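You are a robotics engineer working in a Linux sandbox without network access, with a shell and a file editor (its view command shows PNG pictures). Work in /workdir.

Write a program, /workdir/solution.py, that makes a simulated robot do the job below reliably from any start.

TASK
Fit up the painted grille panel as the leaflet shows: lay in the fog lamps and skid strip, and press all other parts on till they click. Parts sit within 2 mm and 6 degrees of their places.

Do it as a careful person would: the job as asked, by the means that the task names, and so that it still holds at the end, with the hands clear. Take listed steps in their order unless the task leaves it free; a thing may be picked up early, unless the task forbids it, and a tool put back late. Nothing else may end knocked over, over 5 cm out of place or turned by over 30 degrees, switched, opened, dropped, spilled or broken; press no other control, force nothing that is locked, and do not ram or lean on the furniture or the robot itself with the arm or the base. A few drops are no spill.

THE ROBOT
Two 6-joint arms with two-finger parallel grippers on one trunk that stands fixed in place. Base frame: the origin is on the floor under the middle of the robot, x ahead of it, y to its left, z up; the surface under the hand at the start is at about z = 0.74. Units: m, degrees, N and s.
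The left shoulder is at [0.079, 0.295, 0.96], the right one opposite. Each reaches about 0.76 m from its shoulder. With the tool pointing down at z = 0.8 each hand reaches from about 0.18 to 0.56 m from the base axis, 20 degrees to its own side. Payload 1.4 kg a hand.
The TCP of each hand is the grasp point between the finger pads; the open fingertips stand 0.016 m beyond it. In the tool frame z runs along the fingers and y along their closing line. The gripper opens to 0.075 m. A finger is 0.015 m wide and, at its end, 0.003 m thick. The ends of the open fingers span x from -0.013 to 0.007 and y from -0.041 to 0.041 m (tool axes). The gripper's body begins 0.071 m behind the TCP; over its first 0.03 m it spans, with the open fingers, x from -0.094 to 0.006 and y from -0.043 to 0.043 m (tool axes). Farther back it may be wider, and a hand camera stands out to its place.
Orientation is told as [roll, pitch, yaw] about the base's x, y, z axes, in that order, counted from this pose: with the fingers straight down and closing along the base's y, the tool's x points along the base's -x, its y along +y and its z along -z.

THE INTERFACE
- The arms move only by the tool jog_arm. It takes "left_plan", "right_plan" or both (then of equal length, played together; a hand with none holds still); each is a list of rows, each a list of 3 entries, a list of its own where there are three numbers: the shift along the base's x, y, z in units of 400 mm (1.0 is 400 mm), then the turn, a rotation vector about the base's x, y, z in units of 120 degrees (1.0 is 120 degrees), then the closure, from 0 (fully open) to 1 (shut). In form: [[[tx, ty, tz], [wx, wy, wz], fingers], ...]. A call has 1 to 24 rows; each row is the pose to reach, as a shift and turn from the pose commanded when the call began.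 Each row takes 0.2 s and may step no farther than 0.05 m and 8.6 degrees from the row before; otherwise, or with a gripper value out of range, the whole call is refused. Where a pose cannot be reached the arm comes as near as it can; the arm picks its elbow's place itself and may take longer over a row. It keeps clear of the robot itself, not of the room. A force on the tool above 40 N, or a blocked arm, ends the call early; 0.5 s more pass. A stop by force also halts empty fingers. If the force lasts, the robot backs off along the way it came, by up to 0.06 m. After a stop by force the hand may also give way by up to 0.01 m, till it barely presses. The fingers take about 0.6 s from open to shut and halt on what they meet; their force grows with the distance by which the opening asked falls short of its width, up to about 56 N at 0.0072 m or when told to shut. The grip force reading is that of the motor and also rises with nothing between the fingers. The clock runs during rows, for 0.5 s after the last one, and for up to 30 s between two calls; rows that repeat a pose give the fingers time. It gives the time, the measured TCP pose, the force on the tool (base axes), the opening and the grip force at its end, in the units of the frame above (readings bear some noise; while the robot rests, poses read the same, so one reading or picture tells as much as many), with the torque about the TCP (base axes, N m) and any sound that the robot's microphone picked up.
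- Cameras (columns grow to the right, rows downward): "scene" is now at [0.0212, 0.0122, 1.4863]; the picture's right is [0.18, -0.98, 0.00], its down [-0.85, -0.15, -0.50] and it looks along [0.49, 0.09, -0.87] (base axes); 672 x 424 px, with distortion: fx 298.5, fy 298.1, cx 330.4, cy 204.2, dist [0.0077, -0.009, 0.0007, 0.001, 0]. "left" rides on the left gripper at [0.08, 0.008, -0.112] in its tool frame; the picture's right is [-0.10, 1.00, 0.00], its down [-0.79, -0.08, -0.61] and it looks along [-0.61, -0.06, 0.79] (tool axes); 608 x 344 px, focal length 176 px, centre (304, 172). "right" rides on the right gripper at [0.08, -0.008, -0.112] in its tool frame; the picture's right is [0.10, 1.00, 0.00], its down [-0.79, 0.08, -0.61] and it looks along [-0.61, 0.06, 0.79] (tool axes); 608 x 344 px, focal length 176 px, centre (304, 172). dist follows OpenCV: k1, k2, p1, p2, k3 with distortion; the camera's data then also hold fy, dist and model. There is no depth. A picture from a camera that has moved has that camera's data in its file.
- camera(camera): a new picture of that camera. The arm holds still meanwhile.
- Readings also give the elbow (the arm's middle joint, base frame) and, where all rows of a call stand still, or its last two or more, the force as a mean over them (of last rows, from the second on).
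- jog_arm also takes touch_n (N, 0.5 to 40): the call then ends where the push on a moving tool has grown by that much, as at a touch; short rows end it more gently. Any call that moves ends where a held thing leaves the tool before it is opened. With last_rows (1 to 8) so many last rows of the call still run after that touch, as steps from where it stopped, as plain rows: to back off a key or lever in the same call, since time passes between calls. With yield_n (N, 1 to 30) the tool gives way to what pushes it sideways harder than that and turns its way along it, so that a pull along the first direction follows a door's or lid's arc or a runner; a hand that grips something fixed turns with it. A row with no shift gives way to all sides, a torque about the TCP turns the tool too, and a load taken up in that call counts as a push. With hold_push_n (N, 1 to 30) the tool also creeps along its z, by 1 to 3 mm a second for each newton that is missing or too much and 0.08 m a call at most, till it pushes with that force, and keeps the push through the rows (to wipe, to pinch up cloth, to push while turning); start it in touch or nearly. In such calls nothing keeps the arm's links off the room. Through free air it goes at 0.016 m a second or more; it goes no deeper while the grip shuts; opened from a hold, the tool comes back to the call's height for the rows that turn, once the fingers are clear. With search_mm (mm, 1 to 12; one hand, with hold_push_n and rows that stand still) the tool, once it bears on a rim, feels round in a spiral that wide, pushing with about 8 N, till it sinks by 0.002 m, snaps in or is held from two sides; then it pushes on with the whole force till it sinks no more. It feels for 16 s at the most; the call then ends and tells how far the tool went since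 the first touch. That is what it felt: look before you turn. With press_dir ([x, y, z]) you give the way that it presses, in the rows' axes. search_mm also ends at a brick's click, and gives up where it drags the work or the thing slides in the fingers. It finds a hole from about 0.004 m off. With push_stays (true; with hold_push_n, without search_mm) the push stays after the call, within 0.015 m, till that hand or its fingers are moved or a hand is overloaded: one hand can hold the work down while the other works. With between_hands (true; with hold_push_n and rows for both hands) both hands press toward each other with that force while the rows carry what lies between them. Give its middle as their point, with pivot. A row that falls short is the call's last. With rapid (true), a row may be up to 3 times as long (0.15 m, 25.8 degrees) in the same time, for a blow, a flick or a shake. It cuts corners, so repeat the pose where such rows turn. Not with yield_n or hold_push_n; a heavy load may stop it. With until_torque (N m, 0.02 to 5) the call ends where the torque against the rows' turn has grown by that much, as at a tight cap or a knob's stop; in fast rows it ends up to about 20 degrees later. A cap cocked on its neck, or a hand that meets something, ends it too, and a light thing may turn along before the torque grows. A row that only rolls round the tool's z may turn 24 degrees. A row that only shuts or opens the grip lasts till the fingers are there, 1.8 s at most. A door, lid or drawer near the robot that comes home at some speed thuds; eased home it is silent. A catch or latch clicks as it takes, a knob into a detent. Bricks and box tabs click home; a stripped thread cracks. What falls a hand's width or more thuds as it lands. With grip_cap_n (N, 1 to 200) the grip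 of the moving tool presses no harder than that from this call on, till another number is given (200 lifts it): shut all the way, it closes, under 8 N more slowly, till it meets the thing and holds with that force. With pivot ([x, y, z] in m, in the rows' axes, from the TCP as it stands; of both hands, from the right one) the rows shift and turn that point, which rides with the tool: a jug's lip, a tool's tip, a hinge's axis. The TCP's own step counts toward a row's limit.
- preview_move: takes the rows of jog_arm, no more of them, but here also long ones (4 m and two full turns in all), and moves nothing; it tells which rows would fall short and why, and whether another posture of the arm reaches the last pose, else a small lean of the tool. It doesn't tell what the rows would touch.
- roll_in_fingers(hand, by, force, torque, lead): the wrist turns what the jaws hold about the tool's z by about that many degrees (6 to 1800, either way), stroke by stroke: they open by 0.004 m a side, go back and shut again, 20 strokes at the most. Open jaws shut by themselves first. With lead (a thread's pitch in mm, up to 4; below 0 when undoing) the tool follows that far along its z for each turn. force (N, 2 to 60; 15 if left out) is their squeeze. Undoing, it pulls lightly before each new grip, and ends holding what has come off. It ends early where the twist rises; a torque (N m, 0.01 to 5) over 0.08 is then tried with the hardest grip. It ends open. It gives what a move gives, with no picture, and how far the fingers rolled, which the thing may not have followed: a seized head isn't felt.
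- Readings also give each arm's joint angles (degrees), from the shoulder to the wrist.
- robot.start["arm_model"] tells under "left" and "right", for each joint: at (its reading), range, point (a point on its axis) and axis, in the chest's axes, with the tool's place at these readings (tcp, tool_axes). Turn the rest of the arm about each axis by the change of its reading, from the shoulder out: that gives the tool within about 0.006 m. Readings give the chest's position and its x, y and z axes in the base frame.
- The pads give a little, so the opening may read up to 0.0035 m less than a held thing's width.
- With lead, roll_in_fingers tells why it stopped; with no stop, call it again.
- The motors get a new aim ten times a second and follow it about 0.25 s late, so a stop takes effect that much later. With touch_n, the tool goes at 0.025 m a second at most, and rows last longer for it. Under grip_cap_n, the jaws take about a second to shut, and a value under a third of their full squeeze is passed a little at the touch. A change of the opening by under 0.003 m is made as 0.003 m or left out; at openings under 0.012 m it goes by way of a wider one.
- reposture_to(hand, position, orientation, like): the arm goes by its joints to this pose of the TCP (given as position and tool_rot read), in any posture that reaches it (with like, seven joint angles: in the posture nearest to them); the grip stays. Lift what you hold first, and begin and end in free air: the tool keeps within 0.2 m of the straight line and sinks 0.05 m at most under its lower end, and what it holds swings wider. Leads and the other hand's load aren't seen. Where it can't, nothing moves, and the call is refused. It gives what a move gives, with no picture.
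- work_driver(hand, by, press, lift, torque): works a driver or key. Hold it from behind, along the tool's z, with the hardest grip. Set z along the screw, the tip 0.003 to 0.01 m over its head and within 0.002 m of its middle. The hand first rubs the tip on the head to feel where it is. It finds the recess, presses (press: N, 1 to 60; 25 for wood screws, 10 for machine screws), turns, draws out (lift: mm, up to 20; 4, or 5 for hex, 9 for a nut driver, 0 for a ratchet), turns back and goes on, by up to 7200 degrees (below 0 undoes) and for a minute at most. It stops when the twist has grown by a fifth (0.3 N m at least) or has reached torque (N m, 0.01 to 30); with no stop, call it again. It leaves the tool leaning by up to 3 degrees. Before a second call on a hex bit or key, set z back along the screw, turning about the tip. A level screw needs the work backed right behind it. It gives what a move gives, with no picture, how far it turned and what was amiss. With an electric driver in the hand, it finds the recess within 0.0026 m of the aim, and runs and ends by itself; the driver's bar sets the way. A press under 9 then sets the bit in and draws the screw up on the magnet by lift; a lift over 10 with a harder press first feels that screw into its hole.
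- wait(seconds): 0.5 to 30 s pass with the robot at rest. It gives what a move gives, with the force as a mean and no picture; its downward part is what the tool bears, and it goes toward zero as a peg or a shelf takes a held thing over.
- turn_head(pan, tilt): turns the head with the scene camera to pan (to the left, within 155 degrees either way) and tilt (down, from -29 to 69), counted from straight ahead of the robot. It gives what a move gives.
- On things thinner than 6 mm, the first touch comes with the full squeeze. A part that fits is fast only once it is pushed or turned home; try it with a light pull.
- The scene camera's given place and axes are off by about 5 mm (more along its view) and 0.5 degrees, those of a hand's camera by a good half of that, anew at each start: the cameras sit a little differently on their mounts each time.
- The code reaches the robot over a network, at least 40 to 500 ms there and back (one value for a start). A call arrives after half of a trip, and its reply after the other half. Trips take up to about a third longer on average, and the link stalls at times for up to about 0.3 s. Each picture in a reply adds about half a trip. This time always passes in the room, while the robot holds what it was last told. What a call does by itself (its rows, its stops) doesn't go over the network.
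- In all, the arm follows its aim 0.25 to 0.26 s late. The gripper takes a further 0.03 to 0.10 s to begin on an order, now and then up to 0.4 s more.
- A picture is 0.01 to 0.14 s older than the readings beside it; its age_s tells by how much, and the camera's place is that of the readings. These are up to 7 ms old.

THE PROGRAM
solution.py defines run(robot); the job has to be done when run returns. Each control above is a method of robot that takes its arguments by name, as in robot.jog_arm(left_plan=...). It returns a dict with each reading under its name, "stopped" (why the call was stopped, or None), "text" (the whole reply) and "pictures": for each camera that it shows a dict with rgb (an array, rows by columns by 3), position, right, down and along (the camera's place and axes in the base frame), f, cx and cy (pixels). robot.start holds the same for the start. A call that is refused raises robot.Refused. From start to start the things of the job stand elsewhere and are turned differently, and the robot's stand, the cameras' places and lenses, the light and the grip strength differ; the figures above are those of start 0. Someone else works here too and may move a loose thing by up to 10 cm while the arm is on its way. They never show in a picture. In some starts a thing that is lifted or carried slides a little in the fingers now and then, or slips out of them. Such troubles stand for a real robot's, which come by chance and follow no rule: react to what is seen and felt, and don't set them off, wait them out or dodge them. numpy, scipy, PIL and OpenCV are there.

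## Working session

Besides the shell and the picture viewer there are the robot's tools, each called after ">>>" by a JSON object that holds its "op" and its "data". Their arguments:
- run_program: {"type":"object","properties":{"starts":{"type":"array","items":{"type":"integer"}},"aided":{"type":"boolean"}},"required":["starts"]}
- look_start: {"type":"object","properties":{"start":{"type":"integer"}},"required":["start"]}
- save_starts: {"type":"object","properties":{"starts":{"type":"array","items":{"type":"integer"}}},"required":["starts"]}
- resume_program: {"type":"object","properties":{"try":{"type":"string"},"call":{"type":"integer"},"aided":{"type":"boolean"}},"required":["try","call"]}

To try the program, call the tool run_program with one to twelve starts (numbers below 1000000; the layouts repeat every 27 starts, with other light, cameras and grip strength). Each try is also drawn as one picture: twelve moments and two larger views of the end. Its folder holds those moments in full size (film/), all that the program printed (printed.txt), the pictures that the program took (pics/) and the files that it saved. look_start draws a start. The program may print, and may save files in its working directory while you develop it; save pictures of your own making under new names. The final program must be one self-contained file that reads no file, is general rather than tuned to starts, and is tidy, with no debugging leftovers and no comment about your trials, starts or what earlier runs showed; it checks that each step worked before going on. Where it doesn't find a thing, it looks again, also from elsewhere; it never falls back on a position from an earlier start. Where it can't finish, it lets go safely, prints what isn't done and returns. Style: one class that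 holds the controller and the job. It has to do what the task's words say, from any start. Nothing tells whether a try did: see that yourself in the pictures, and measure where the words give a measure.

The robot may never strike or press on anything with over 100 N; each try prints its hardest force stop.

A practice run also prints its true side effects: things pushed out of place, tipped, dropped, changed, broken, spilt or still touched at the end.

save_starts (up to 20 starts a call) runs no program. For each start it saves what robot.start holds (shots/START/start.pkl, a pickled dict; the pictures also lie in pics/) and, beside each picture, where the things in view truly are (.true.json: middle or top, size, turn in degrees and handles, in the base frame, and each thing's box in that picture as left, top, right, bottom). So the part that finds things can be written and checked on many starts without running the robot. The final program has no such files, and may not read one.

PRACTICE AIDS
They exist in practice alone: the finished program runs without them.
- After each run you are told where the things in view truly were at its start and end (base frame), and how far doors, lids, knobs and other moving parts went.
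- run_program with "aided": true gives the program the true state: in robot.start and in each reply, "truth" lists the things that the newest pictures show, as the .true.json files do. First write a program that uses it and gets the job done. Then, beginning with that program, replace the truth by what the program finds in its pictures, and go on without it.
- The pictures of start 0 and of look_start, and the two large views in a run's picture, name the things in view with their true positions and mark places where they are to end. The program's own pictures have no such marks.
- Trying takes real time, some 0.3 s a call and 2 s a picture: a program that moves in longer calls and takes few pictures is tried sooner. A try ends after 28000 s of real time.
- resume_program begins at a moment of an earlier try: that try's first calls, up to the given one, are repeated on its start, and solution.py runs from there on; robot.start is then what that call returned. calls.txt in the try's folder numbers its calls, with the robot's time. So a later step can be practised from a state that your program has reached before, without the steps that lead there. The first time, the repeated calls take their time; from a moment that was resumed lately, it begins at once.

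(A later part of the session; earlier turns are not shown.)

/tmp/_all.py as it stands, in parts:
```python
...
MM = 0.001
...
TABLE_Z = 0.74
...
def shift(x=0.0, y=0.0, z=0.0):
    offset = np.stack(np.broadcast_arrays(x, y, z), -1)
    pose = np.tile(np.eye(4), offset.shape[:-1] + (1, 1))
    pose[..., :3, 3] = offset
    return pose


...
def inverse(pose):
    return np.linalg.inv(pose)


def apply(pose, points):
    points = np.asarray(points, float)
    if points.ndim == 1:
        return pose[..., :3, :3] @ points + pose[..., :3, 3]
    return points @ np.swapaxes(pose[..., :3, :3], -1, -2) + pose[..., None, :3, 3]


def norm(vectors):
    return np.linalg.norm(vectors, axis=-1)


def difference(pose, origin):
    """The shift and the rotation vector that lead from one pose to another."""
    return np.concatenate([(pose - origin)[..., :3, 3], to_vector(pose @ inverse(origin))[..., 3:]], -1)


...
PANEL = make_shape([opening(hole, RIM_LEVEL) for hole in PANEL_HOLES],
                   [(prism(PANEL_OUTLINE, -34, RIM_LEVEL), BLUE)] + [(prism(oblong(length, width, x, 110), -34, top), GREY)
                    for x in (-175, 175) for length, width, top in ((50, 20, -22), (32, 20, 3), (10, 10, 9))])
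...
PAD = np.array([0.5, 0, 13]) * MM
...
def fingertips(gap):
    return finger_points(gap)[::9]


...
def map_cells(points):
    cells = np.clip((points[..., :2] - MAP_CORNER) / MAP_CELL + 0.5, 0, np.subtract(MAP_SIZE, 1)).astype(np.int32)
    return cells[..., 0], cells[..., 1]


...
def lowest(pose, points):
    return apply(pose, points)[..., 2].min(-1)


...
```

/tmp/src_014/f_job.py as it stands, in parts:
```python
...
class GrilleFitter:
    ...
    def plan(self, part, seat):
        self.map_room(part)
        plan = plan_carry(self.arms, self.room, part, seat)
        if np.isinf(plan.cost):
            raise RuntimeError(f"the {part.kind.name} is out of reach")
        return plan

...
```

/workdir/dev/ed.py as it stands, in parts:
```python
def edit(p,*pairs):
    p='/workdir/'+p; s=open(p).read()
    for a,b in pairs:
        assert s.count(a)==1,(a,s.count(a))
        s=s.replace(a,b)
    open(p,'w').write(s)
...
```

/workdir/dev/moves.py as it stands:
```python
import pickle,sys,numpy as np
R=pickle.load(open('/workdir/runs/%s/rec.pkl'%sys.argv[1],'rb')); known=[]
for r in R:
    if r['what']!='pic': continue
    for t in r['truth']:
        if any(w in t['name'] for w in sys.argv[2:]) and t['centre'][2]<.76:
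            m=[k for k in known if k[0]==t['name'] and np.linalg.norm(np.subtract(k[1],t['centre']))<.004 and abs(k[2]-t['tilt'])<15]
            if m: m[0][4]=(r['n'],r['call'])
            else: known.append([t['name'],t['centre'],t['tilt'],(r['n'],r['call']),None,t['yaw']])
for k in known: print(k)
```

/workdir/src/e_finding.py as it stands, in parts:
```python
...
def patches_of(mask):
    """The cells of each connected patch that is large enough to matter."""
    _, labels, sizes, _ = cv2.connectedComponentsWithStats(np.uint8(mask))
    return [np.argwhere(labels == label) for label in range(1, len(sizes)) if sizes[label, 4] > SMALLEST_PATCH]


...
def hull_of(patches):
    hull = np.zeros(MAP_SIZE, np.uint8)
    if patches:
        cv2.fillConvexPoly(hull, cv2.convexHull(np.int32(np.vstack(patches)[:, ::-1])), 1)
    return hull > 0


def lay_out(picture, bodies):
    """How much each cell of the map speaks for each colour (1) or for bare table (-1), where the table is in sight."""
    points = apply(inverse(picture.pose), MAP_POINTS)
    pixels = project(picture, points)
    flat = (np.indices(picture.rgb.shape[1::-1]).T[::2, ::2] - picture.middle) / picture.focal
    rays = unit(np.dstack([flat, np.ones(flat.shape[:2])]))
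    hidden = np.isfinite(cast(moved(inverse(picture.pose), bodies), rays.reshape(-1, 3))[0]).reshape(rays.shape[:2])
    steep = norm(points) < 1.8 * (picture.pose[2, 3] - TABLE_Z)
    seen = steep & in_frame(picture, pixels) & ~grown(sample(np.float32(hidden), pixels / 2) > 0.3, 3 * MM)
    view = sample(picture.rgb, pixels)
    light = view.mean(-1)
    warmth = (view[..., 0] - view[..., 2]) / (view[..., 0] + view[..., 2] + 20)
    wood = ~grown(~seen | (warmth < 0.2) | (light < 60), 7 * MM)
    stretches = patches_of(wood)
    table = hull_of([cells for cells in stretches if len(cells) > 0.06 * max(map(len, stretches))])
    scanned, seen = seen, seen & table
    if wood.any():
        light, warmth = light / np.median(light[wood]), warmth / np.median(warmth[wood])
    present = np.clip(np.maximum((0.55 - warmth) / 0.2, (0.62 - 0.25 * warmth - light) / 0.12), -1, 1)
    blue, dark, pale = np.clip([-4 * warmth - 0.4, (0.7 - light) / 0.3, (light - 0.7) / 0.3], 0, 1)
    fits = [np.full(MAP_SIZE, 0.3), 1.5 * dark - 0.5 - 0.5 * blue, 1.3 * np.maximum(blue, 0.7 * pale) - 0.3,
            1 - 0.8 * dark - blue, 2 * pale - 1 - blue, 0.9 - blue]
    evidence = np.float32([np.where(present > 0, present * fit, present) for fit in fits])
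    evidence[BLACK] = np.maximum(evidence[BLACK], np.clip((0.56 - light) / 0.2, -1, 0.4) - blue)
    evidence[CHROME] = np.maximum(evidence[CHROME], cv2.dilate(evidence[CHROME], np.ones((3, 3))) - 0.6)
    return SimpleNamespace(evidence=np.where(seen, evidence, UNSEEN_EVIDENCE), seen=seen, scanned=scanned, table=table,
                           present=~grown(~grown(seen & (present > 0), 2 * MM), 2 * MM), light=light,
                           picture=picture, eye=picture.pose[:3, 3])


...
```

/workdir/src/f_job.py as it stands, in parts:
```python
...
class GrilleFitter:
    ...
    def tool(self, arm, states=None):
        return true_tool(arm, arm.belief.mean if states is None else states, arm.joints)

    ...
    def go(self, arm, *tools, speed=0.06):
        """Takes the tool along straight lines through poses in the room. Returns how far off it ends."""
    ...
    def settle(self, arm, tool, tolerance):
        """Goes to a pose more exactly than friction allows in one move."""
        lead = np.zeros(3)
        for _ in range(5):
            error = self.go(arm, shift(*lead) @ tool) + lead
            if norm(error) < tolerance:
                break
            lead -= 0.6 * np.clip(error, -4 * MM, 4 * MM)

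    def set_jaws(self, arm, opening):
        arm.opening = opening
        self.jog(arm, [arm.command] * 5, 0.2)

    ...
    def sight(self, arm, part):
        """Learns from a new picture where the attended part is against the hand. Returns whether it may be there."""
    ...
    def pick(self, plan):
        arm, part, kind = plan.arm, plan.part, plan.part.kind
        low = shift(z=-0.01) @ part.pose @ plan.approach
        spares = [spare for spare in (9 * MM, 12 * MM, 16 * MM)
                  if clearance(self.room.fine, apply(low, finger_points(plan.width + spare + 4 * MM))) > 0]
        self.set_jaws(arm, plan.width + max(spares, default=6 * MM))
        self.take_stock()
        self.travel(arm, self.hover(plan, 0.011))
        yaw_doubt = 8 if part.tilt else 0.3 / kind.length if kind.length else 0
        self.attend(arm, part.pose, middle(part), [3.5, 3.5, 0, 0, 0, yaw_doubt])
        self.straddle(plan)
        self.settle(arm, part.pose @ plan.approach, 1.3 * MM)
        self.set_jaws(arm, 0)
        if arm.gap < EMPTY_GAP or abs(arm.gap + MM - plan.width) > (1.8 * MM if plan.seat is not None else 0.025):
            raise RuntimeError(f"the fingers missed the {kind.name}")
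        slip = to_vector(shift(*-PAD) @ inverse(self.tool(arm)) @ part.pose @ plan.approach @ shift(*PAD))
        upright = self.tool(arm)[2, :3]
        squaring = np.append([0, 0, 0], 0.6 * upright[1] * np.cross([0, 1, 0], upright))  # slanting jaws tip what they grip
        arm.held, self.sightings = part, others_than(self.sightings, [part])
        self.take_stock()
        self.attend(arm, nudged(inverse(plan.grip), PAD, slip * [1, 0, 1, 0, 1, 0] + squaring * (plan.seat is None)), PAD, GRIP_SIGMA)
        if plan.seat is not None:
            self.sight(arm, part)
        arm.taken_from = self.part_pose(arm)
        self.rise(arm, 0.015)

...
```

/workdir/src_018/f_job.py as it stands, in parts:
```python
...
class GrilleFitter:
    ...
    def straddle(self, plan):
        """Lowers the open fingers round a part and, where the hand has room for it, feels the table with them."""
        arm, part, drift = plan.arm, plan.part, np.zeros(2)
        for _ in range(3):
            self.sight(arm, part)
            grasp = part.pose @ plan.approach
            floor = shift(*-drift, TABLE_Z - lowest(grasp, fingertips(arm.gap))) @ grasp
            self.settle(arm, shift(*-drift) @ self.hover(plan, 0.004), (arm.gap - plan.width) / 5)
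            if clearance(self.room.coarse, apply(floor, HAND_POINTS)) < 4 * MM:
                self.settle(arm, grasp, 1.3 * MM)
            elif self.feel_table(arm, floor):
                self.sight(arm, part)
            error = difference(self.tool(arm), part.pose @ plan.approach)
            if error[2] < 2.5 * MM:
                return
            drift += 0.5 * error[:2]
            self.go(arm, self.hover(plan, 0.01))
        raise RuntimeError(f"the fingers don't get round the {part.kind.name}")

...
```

```bash
cd /workdir && cat > /tmp/e.py <<'E'
exec(open('/workdir/dev/ed.py').read())
edit('src/f_job.py',
('''        lead = np.zeros(3)
        for _ in range(5):
            error = self.go(arm, shift(*lead) @ tool) + lead
            if norm(error) < tolerance:
                break
            lead -= 0.6 * np.clip(error, -4 * MM, 4 * MM)
''','''        lead, error = np.zeros(3), difference(self.tool(arm), tool)[:3]
        for _ in range(6):
            if norm(error) < tolerance:
                break
            error = self.go(arm, shift(*lead) @ tool) + lead
            lead -= 0.6 * np.clip(error, -4 * MM, 4 * MM)
'''),
('''        self.settle(arm, part.pose @ plan.approach, 1.3 * MM)
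        self.set_jaws(arm, 0)
''','''        grasp = part.pose @ plan.approach
        deeper = min(lowest(grasp, fingertips(plan.width)) - TABLE_Z, 4 * MM) if plan.seat is None else 0
        self.settle(arm, grasp @ shift(z=deeper), 1.3 * MM)
        self.set_jaws(arm, 0)
'''),
('inverse(self.tool(arm)) @ part.pose @ plan.approach @ shift(*PAD))','inverse(self.tool(arm)) @ grasp @ shift(*PAD))'))
edit('src/e_finding.py',
('''    """How much each cell of the map speaks for each colour (1) or for bare table (-1), where the table is in sight."""
''','''    """How much each cell of the map speaks for each colour (1) or for bare table (-1), where the table is in sight.

    bodies: what is known to hide the table, the panel first.
    """
'''),
('''    stretches = patches_of(wood)
    table = hull_of([cells for cells in stretches if len(cells) > 0.06 * max(map(len, stretches))])
''','''    stretches, panel = patches_of(wood), np.column_stack(map_cells(apply(bodies[0][1], PANEL.corners)))
    table = hull_of([panel] + [cells for cells in stretches if len(cells) > 0.06 * max(map(len, stretches))])
'''),
('''    if patches:
        cv2.fillConvexPoly(hull, cv2.convexHull(np.int32(np.vstack(patches)[:, ::-1])), 1)
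''','''    cv2.fillConvexPoly(hull, cv2.convexHull(np.int32(np.vstack(patches)[:, ::-1])), 1)
'''))
E
python3 /tmp/e.py; dev/ln.sh 028_start220 140 225 | cut -c1-130; dev/ln.sh 028_start220 836 925 | cut -c1-110;  python3 dev/moves.py 028_start224 radar camera; dev/ln.sh 028_start224 600 640 | cut -c1-150; grep -a "notice #14[0-9]\|notice #1 " runs/028_start224/log.txt | cut -c1-500
```

```text
142 PLAN s2 right cost 5 at [342. -93.] [0 -16 90] -> [0 -16 85] w12 seat #38 T [-2. -1. 0.] yaw 90 tilt 0
145 sight #39 [10.7 -0.8 36.7 0.3 -0.2 0.2] T [-1.9 -0.9 0.] yaw 90 tilt 0
147 felt -0.3 True
148 sight #40 [-1.3 1.1 -6.6 -0. -0. -0.1] T [-1.7 -0.6 0.] yaw 90 tilt 0
153 picked #41 gap 10.9 grip [-0.2 -0.1 0.1 -0.1 -0.6 -0.9] T [-0.6 -0.3 -0.7] yaw 90 tilt 1
155 #42 at [0.7 0.3 22.5 -0.1 -0.1 0.3] Fz -1 T [-0.4 -1.3 22.] yaw 84 tilt 1
157 #43 at [-0.1 0.7 12.4 0.2 0.1 0.2] Fz -0 T [-1.4 -1.3 12.] yaw 84 tilt 1
161 #44 at [0. -1. 2.2 0.2 0.1 -0.1] Fz 3 T [0.6 -1.3 4.] yaw 83 tilt 2
163 #45 at [0.2 -1.1 2.2 0.7 0.2 -0.2] Fz 1 T [0.6 -1.3 4.] yaw 83 tilt 2
163 inserted s2
177 press s2 right L13/-0 [12, 19, 23, 27, 29, 34, 6] NOCLICK
178 PRINT Trouble: the short chrome slat didn't click.
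192 press s2 right L22/-0 [9, 17, 22, 28, 29, 34, 2] NOCLICK
193 PRINT Trouble: the short chrome slat didn't click.
204 TAKEBACK gap 10.7
207 #49 at [-96.9 155.5 -8.6 -0. -0.6 6.7] Fz -0 
214 PLAN s2 right cost 5 at [342. -91.5] [0 -16 90] -> [0 -16 85] w12 seat #50 T [-1. -1.5 0.] yaw 91 tilt 0
218 sight #51 [2.4 -0.2 16.4 -0. -0.2 -0.6] T [-1.7 -1.3 0.] yaw 91 tilt 0
223 felt -0.4 True
224 sight #52 [-2.2 -0.6 -6.4 -0.2 0. -0.] T [-1.7 -0.9 0.] yaw 91 tilt 0
836 #198 at [2.8 2.6 9.3 0.3 -1.3 0.1] Fz 2 
838 #199 at [0.3 -0.3 7.2 -0.6 -0.3 0.1] Fz 4 
842 #200 at [2.8 2.8 9.3 0.6 -1. -0.] Fz 3 
844 #201 at [0.5 -0.1 7.2 -0.4 -0.1 -0.1] Fz 2 
848 #202 at [1.3 0.2 8. -0. -1.6 -0.1] Fz 1 
850 #203 at [0.1 -0.6 7.2 -0.3 -1.1 -0.2] Fz 2 
850 inserted rivet
864 press rivet right L0/-0 [11, 18, 23, 27, 29, 33, 5] NOCLICK
865 PRINT Trouble: the push rivet didn't click.
878 press rivet right L0/-0 [12, 18, 23, 26, 29, 34, 2] NOCLICK
879 PRINT Trouble: the push rivet didn't click.
888 TAKEBACK gap 14.4
892 #207 at [-106.8 284.2 1.1 -50.7 -62.3 -65.7] Fz 0 
899 PLAN rivet right cost 14 at [407. -259.5] [0 -39 88] -> [0 36 160] w16 seat #208 
903 sight #209 [16.5 -1.1 20.3 1.4 -0.1 2.1] 
905 felt 0.2 True
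906 sight #210 [0. -0.9 -2.5 0.8 0.4 0.9] 
913 picked #211 gap 14.6 grip [-1.9 -0. -0.4 0. -0.1 0.] 
916 #212 at [1.8 0.4 34.6 -0.1 -0.4 0.1] Fz 0 
918 #213 at [0.9 -0.2 24.2 0.1 -0.1 0.1] Fz 0 
922 #214 at [2.4 0.5 11.5 0.1 -1.2 0.2] Fz 2 
924 #215 at [-0.1 0.2 3.5 -0. -0.2 -0.1] Fz 2 
924 inserted rivet
['radar cover', [0.448, -0.41, 0.748], 0, (1, 6), (146, 588), -106.0]
['front camera', [0.274, -0.101, 0.751], 90, (1, 6), (133, 529), 131.0]
['front camera', [0.343, 0.328, 0.751], 90, (135, 543), (138, 554), -157.0]
['radar cover', [0.274, -0.094, 0.751], 60, (148, 606), (171, 700), 0.0]
['radar cover', [0.294, -0.077, 0.749], 0, (173, 716), (176, 727), -9.0]
606 PLAN radar left cost 0 at [277.5 -93.] [0 0 -89] -> [0 0 2] w46 seat #148 T [-3.5 -1. 2.5] yaw 0 tilt 60
609 sight #149 [-0.5 0.3 18.4 0. -0.3 0.9] T [-3.9 -1.7 2.5] yaw 0 tilt 60
611 felt -0.7 True
612 sight #150 [0.6 -0.2 -10.7 -0.1 0.1 -0.2] T [-3.9 -1.8 2.5] yaw 0 tilt 60
619 picked #151 gap 45.0 grip [-0.3 -0.3 -0.8 0. 0.1 -0.2] T [-4.5 -1.7 2.2] yaw 0 tilt 60
622 #152 at [0.9 0.7 25. 0.4 -0.1 -0.1] Fz -0 T [-1.9 -1.2 26.5] yaw 92 tilt 60
624 #153 at [0.6 0.2 13.8 0.1 0. 0.] Fz 0 T [-2.9 -0.2 15.5] yaw 92 tilt 60
628 #154 at [0.7 0.7 8. 0.1 -0.2 0.2] Fz 6 T [-1.9 -0.2 10.5] yaw 92 tilt 60
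632 #155 at [0.9 2.1 8.1 0.2 -0.2 0.1] Fz 6 T [-0.9 -0.2 10.5] yaw 92 tilt 60
636 #156 at [-1. -1.3 8.1 -0.2 0.1 0.1] Fz 4 T [-3.9 0.8 10.5] yaw 92 tilt 60
640 #157 at [-0.5 -1.4 8. 0.2 0.2 -0.1] Fz 4 T [-3.9 0.8 10.5] yaw 92 tilt 60
   6   18.5   notice #1 sens(0.68,-0.32)w1.1 fog(0.63,0.37)w1.2 sens(0.60,-0.20)p0.9 run(0.55,0.35)w1.0 rivet(0.53,-0.28)w1.1 ring(0.54,0.55)w1.4 radar/70(0.45,-0.41)w1.0 rivet(0.44,-0.32)w1.2 rivet(0.42,-0.24)w1.2 ring(0.43,0.49)w1.3 s1(0.42,0.35)w1.3 s3(0.34,-0.07)w1.0 run(0.33,0.14)p0.5 strip(0.46,-0.49)w0.9 rivet(0.28,-0.18)w1.3 cam(0.28,-0.10)w1.2 tow(0.25,-0.38)w1.2 fog(0.26,0.36)w0.9 s4(0.23,0.14)w1.0 s2(0.23,-0.09)w0.9 | extra 
 582 1192.5   notice #144 rivet(0.53,-0.28)w1.2 radar/70(0.45,-0.41)w0.9 rivet(0.42,-0.24)w1.3 | extra 
 606 1249.2   notice #148 rivet(0.28,-0.18)w1.3 radar(0.28,-0.09)w1.2 | extra 
```

```bash
cd /workdir && ls && cat dev/build.sh && wc -l src/*.py && cat src/b_shapes.py
```

```text
__pycache__
dev
old
pics
runs
shots
solution.py
src
src_017
src_018
src_019
src_021
src_023
src_027
start0
v
#!/bin/sh
# usage: build.sh [experiment.py]  (no argument: the final program)
cd /workdir; if [ -n "$1" ]; then cat src/[a-y]_*.py dev/hooks.py "$@" > solution.py; else cat src/[a-z]_*.py > solution.py; fi; python3 -m py_compile solution.py && wc -l solution.py
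  185 src/a_core.py
  144 src/b_shapes.py
  181 src/c_vision.py
  324 src/d_plan.py
  221 src/e_finding.py
  659 src/f_job.py
    7 src/z_run.py
 1721 total


# Shapes are unions of convex solids of one colour each, given in millimetres.

WOOD, BLACK, BLUE, GREY, WHITE, CHROME = range(6)
PALETTE = np.array([[200, 150, 80], [25, 25, 28], [75, 145, 190], [145, 145, 148], [225, 225, 225], [140, 140, 140.0]])


def prism(outline, low, high):
    return np.array([(x, y, z) for x, y in outline for z in (low, high)], float)


def oblong(length, width, x=0.0, y=0.0, corner=0.0):
    angles = (np.arange(4)[:, None] + np.linspace(0, 1, 4 if corner else 1)) * np.pi / 2
    centres = np.array([[1, 1], [-1, 1], [-1, -1], [1, -1]]) * [length / 2 - corner, width / 2 - corner] + [x, y]
    return (centres[:, None] + corner * np.stack([np.cos(angles), np.sin(angles)], -1)).reshape(-1, 2)


def circle(diameter, x=0.0, y=0.0):
    angles = np.arange(24) * 15 * DEG
    return 0.5035 * diameter * np.stack([np.cos(angles), np.sin(angles)], -1) + [x, y]


def opening(outline, level=0.0):
    """A hole, as the dark patch that it makes in a face."""
    return prism(outline, level, level + 0.05), BLACK


def make_shape(traced, plain=()):
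    """Face planes of all solids, and sample points along the edges of those that are traced in pictures."""
    planes, samples, corners = [], [], []
    for index, (points, colour) in enumerate([*traced, *plain]):
        hull = ConvexHull(np.asarray(points) * MM)
        planes.append(np.unique(hull.equations.round(7), axis=0))
        corners.append(hull.points[hull.vertices])
        for face, side in np.argwhere(hull.neighbors > np.arange(len(hull.neighbors))[:, None]):
            normals = hull.equations[[face, hull.neighbors[face, side]], :3]
            first, last = hull.points[np.delete(hull.simplices[face], side)]
            if index < len(traced) and normals[0] @ normals[1] < 0.9999 and norm(last - first) > 0.3 * MM:
                count = int(np.ceil(norm(last - first) / (3 * MM)))
                step = (last - first) / count
                samples += [[*(first + (k + 0.5) * step), *step, *normals.ravel(), colour] for k in range(count)]
    samples, points = np.reshape(samples, (-1, 13)), np.vstack(corners)
    centre = (points.min(0) + points.max(0)) / 2
    return SimpleNamespace(planes=np.vstack(planes), starts=np.cumsum([0] + [len(p) for p in planes[:-1]]),
                           colours=np.array([colour for _, colour in [*traced, *plain]]), solids=corners,
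                           corners=points, centre=centre, radius=norm(points - centre).max(),
                           points=samples[:, :3], steps=samples[:, 3:6], faces=samples[:, 6:12].reshape(-1, 2, 3),
                           paint=samples[:, 12].astype(int))


def make_finger(sections, side):
    """Each section: z, back x, front x, inner y and outer y, counted from the gripping face."""
    rings = [[(back, side * inner, z), (front, side * inner, z), (front, side * outer, z), (back, side * (inner + 1), z)]
             for z, back, front, inner, outer in sections]
    pieces = [(a + b, BLACK) for a, b in zip(rings, rings[1:])]
    return make_shape(pieces[:-1], pieces[-1:])


FINGER_SECTIONS = [(16.9, -5, 5.9, 0.15, 2.7), (5, -15.9, 6.3, 0.15, 4.5), (-10.8, -29.9, 6.5, 1, 7.2),
                   (-46.3, -58.9, 6.3, 2.6, 22.3), (-66, -72, 6.3, 3, 30)]
FINGERS = {side: make_finger(FINGER_SECTIONS, side) for side in (1, -1)}
PALM = make_shape([], [(prism(oblong(104, 104, -42), -170, -62), BLACK)])

PANEL_OUTLINE = [(-206, -105), (206, -105), (240, -20), (240, 97), (232, 105), (-232, 105), (-240, 97), (-240, -20)]
PANEL_HOLES = [[(-83.9, -21.85), (83.9, -21.85), (137.3, 93.3), (-137.3, 93.3)], oblong(300.8, 24.8, 0, -82),
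               circle(48.4, -186, 6), circle(48.4, 186, 6), oblong(62.2, 10, -188, 72), oblong(62.2, 10, 188, 72),
               circle(17.3, -124, -30), circle(17.3, 124, -30), oblong(36.3, 16.4, -60, -44),
               oblong(20.2, 16.4, 0, -44), circle(22.4, 60, -44)]
RIM_LEVEL = -0.7  # the rounded rims show a little below the panel's top
PANEL = make_shape([opening(hole, RIM_LEVEL) for hole in PANEL_HOLES],
                   [(prism(PANEL_OUTLINE, -34, RIM_LEVEL), BLUE)] + [(prism(oblong(length, width, x, 110), -34, top), GREY)
                    for x in (-175, 175) for length, width, top in ((50, 20, -22), (32, 20, 3), (10, 10, 9))])


def round_solid(*levels):
    """A turned body from (diameter, height) pairs."""
    return np.array([(x, y, z) for diameter, z in levels for x, y in circle(diameter)])


def make_ring():
    points = round_solid((57, 0), (57, 17.5), (43, 17.5), (43, 14), (48.5, 0)).reshape(5, -1, 3)
    return make_shape([(points[:, [k - 1, k]].reshape(-1, 3), BLACK) for k in range(points.shape[1])])


def make_slat(length):
    return make_shape([(np.vstack([prism(oblong(length, 11), 12, 12.5), prism(oblong(length - 3, 8), 13, 14)]), CHROME)],
                      [(prism(oblong(length - 0.1, 10.9), 0, 12), WOOD)])


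def make_plug(stub, sunk, head, height):
    """A painted cap on a stub. Its wall mirrors what is round it."""
    return make_shape([(prism(circle(stub), 0, sunk), BLACK), (round_solid((head - 1, height - 1.8), (head - 4, height)), BLUE)],
                      [(prism(circle(head - 1.1), sunk, height - 1.8), WOOD)])


def make_kind(name, shape, seats, width, sunk, stub, length=0, clicks=True, spots=(0,), tilts=(0,), falls=(), lean=0):
    """A kind of part. Its origin is the middle of its underside, and x runs along it.

    seats: the places of its origin on the panel; width: across the jaws; sunk: how much of it the fingers must
    leave free; stub: how far it goes in; length: none for round parts; spots: where along x it may be pressed;
    tilts: the ways it lies on the table, turned about x; falls: the same once it has been knocked over;
    lean: how far it may lean about x as it goes in.
    """
    return SimpleNamespace(name=name, shape=shape, seats=[shift(*np.multiply(seat, MM)) for seat in seats],
                           width=width * MM, sunk=sunk * MM, stub=stub * MM, length=length * MM,
                           clicks=clicks, spots=np.multiply(spots, MM), height=shape.corners[:, 2].max(),
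                           tilts=np.multiply(tilts, DEG), falls=np.multiply(falls, DEG),
                           leans=turn("x", np.arange(-lean, lean + 1, 4) * DEG),
                           turns=turn("z", np.arange(0, 360, 180 if length else 15) * DEG))


RIVET_PLACES = (-120, -40, 40, 120)
SLATS = [make_kind(name + " chrome slat", make_slat(162 + 26 * k), [(0, 28 * k - 6, -2)], 12, 4, 7, 162 + 26 * k,
                   spots=range(-60, 61, 15), lean=28)
         for k, name in enumerate(["shortest", "short", "long", "longest"])]
FOG_LAMP = make_kind("fog lamp", make_shape(
    [(prism(circle(48), 0, 27), BLACK)], [(prism(circle(42), 27, 27.5), CHROME), (round_solid((31, 28), (24, 36)), WHITE)]),
    [(-186, 6, -16), (186, 6, -16)], 48, 16, 16, clicks=False)
LAMP_RING = make_kind("lamp ring", make_ring(), [(-186, 6, 0), (186, 6, 0)], 57, 3, 12)
RUNNING_LAMP = make_kind("running lamp", make_shape(
    [(prism(oblong(61, 9), 0, 8), BLACK), (prism(oblong(72, 16, corner=4), 7.5, 16), BLACK),
     (prism(oblong(68, 12, corner=3), 16, 19), WHITE)]), [(-188, 72, -8), (188, 72, -8)], 16, 8, 8, 72, falls=(78,))
SENSOR = make_kind("parking sensor", make_plug(16.4, 12, 21.6, 21), [(-124, -30, -12), (124, -30, -12)], 22, 12, 12,
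                   falls=(77,))
TOWING_COVER = make_kind("towing eye cover", make_plug(21.4, 8, 30.6, 17), [(60, -44, -8)], 31, 8, 8)
FRONT_CAMERA = make_kind("front camera", make_shape(
    [(prism(oblong(19.6, 15.4), 0, 11), BLACK), (prism(oblong(26, 22, corner=2), 11, 21.2), GREY)],
    [(round_solid((13, 21), (13, 24), (4, 27)), CHROME)]),
    [(0, -44, -11)], 22, 11, 11, 26, tilts=(90, 73.5), falls=(0, 158))
RADAR_COVER = make_kind("radar cover", make_shape(
    [(prism(oblong(35.4, 15.4), 0, 8), BLACK), (prism(oblong(45.6, 23.4, corner=3), 8.3, 15), BLACK),
     (np.vstack([prism(oblong(44, 22, corner=3), 15, 15.3), prism(oblong(40, 18), 15, 17)]), CHROME)]),
    [(-60, -44, -8)], 24, 8, 8, 46, falls=(70,))
SKID_STRIP = make_kind("skid strip", make_shape(
    [(prism(oblong(300, 24), 0, 12), GREY)] + [opening(circle(7.5, x), 12) for x in RIVET_PLACES]),
    [(0, -82, -3)], 24, 3, 3, 300, clicks=False)
RIVET = make_kind("push rivet", make_shape(
    [(round_solid((4.6, 0), (6.3, 1), (6.3, 20)), BLACK), (round_solid((15.7, 19.3), (15.7, 25.3), (12.5, 27), (7, 28)), BLACK)]),
    [(x, -82, -10.5) for x in RIVET_PLACES], 16, 19, 19.5, tilts=(75,))
LEAFLET = [*SLATS[::-1], FOG_LAMP, LAMP_RING, RUNNING_LAMP, SENSOR, TOWING_COVER, FRONT_CAMERA, RADAR_COVER,
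           SKID_STRIP, RIVET]
BLOCK = make_kind("block", make_shape([opening(circle(7.5, x, y), 22) for x in (-22, 22) for y in (-22, 22)],
                                      [(prism(oblong(90, 90), 0, 22), WOOD)]), [], 90, 0, 0, 90)
```

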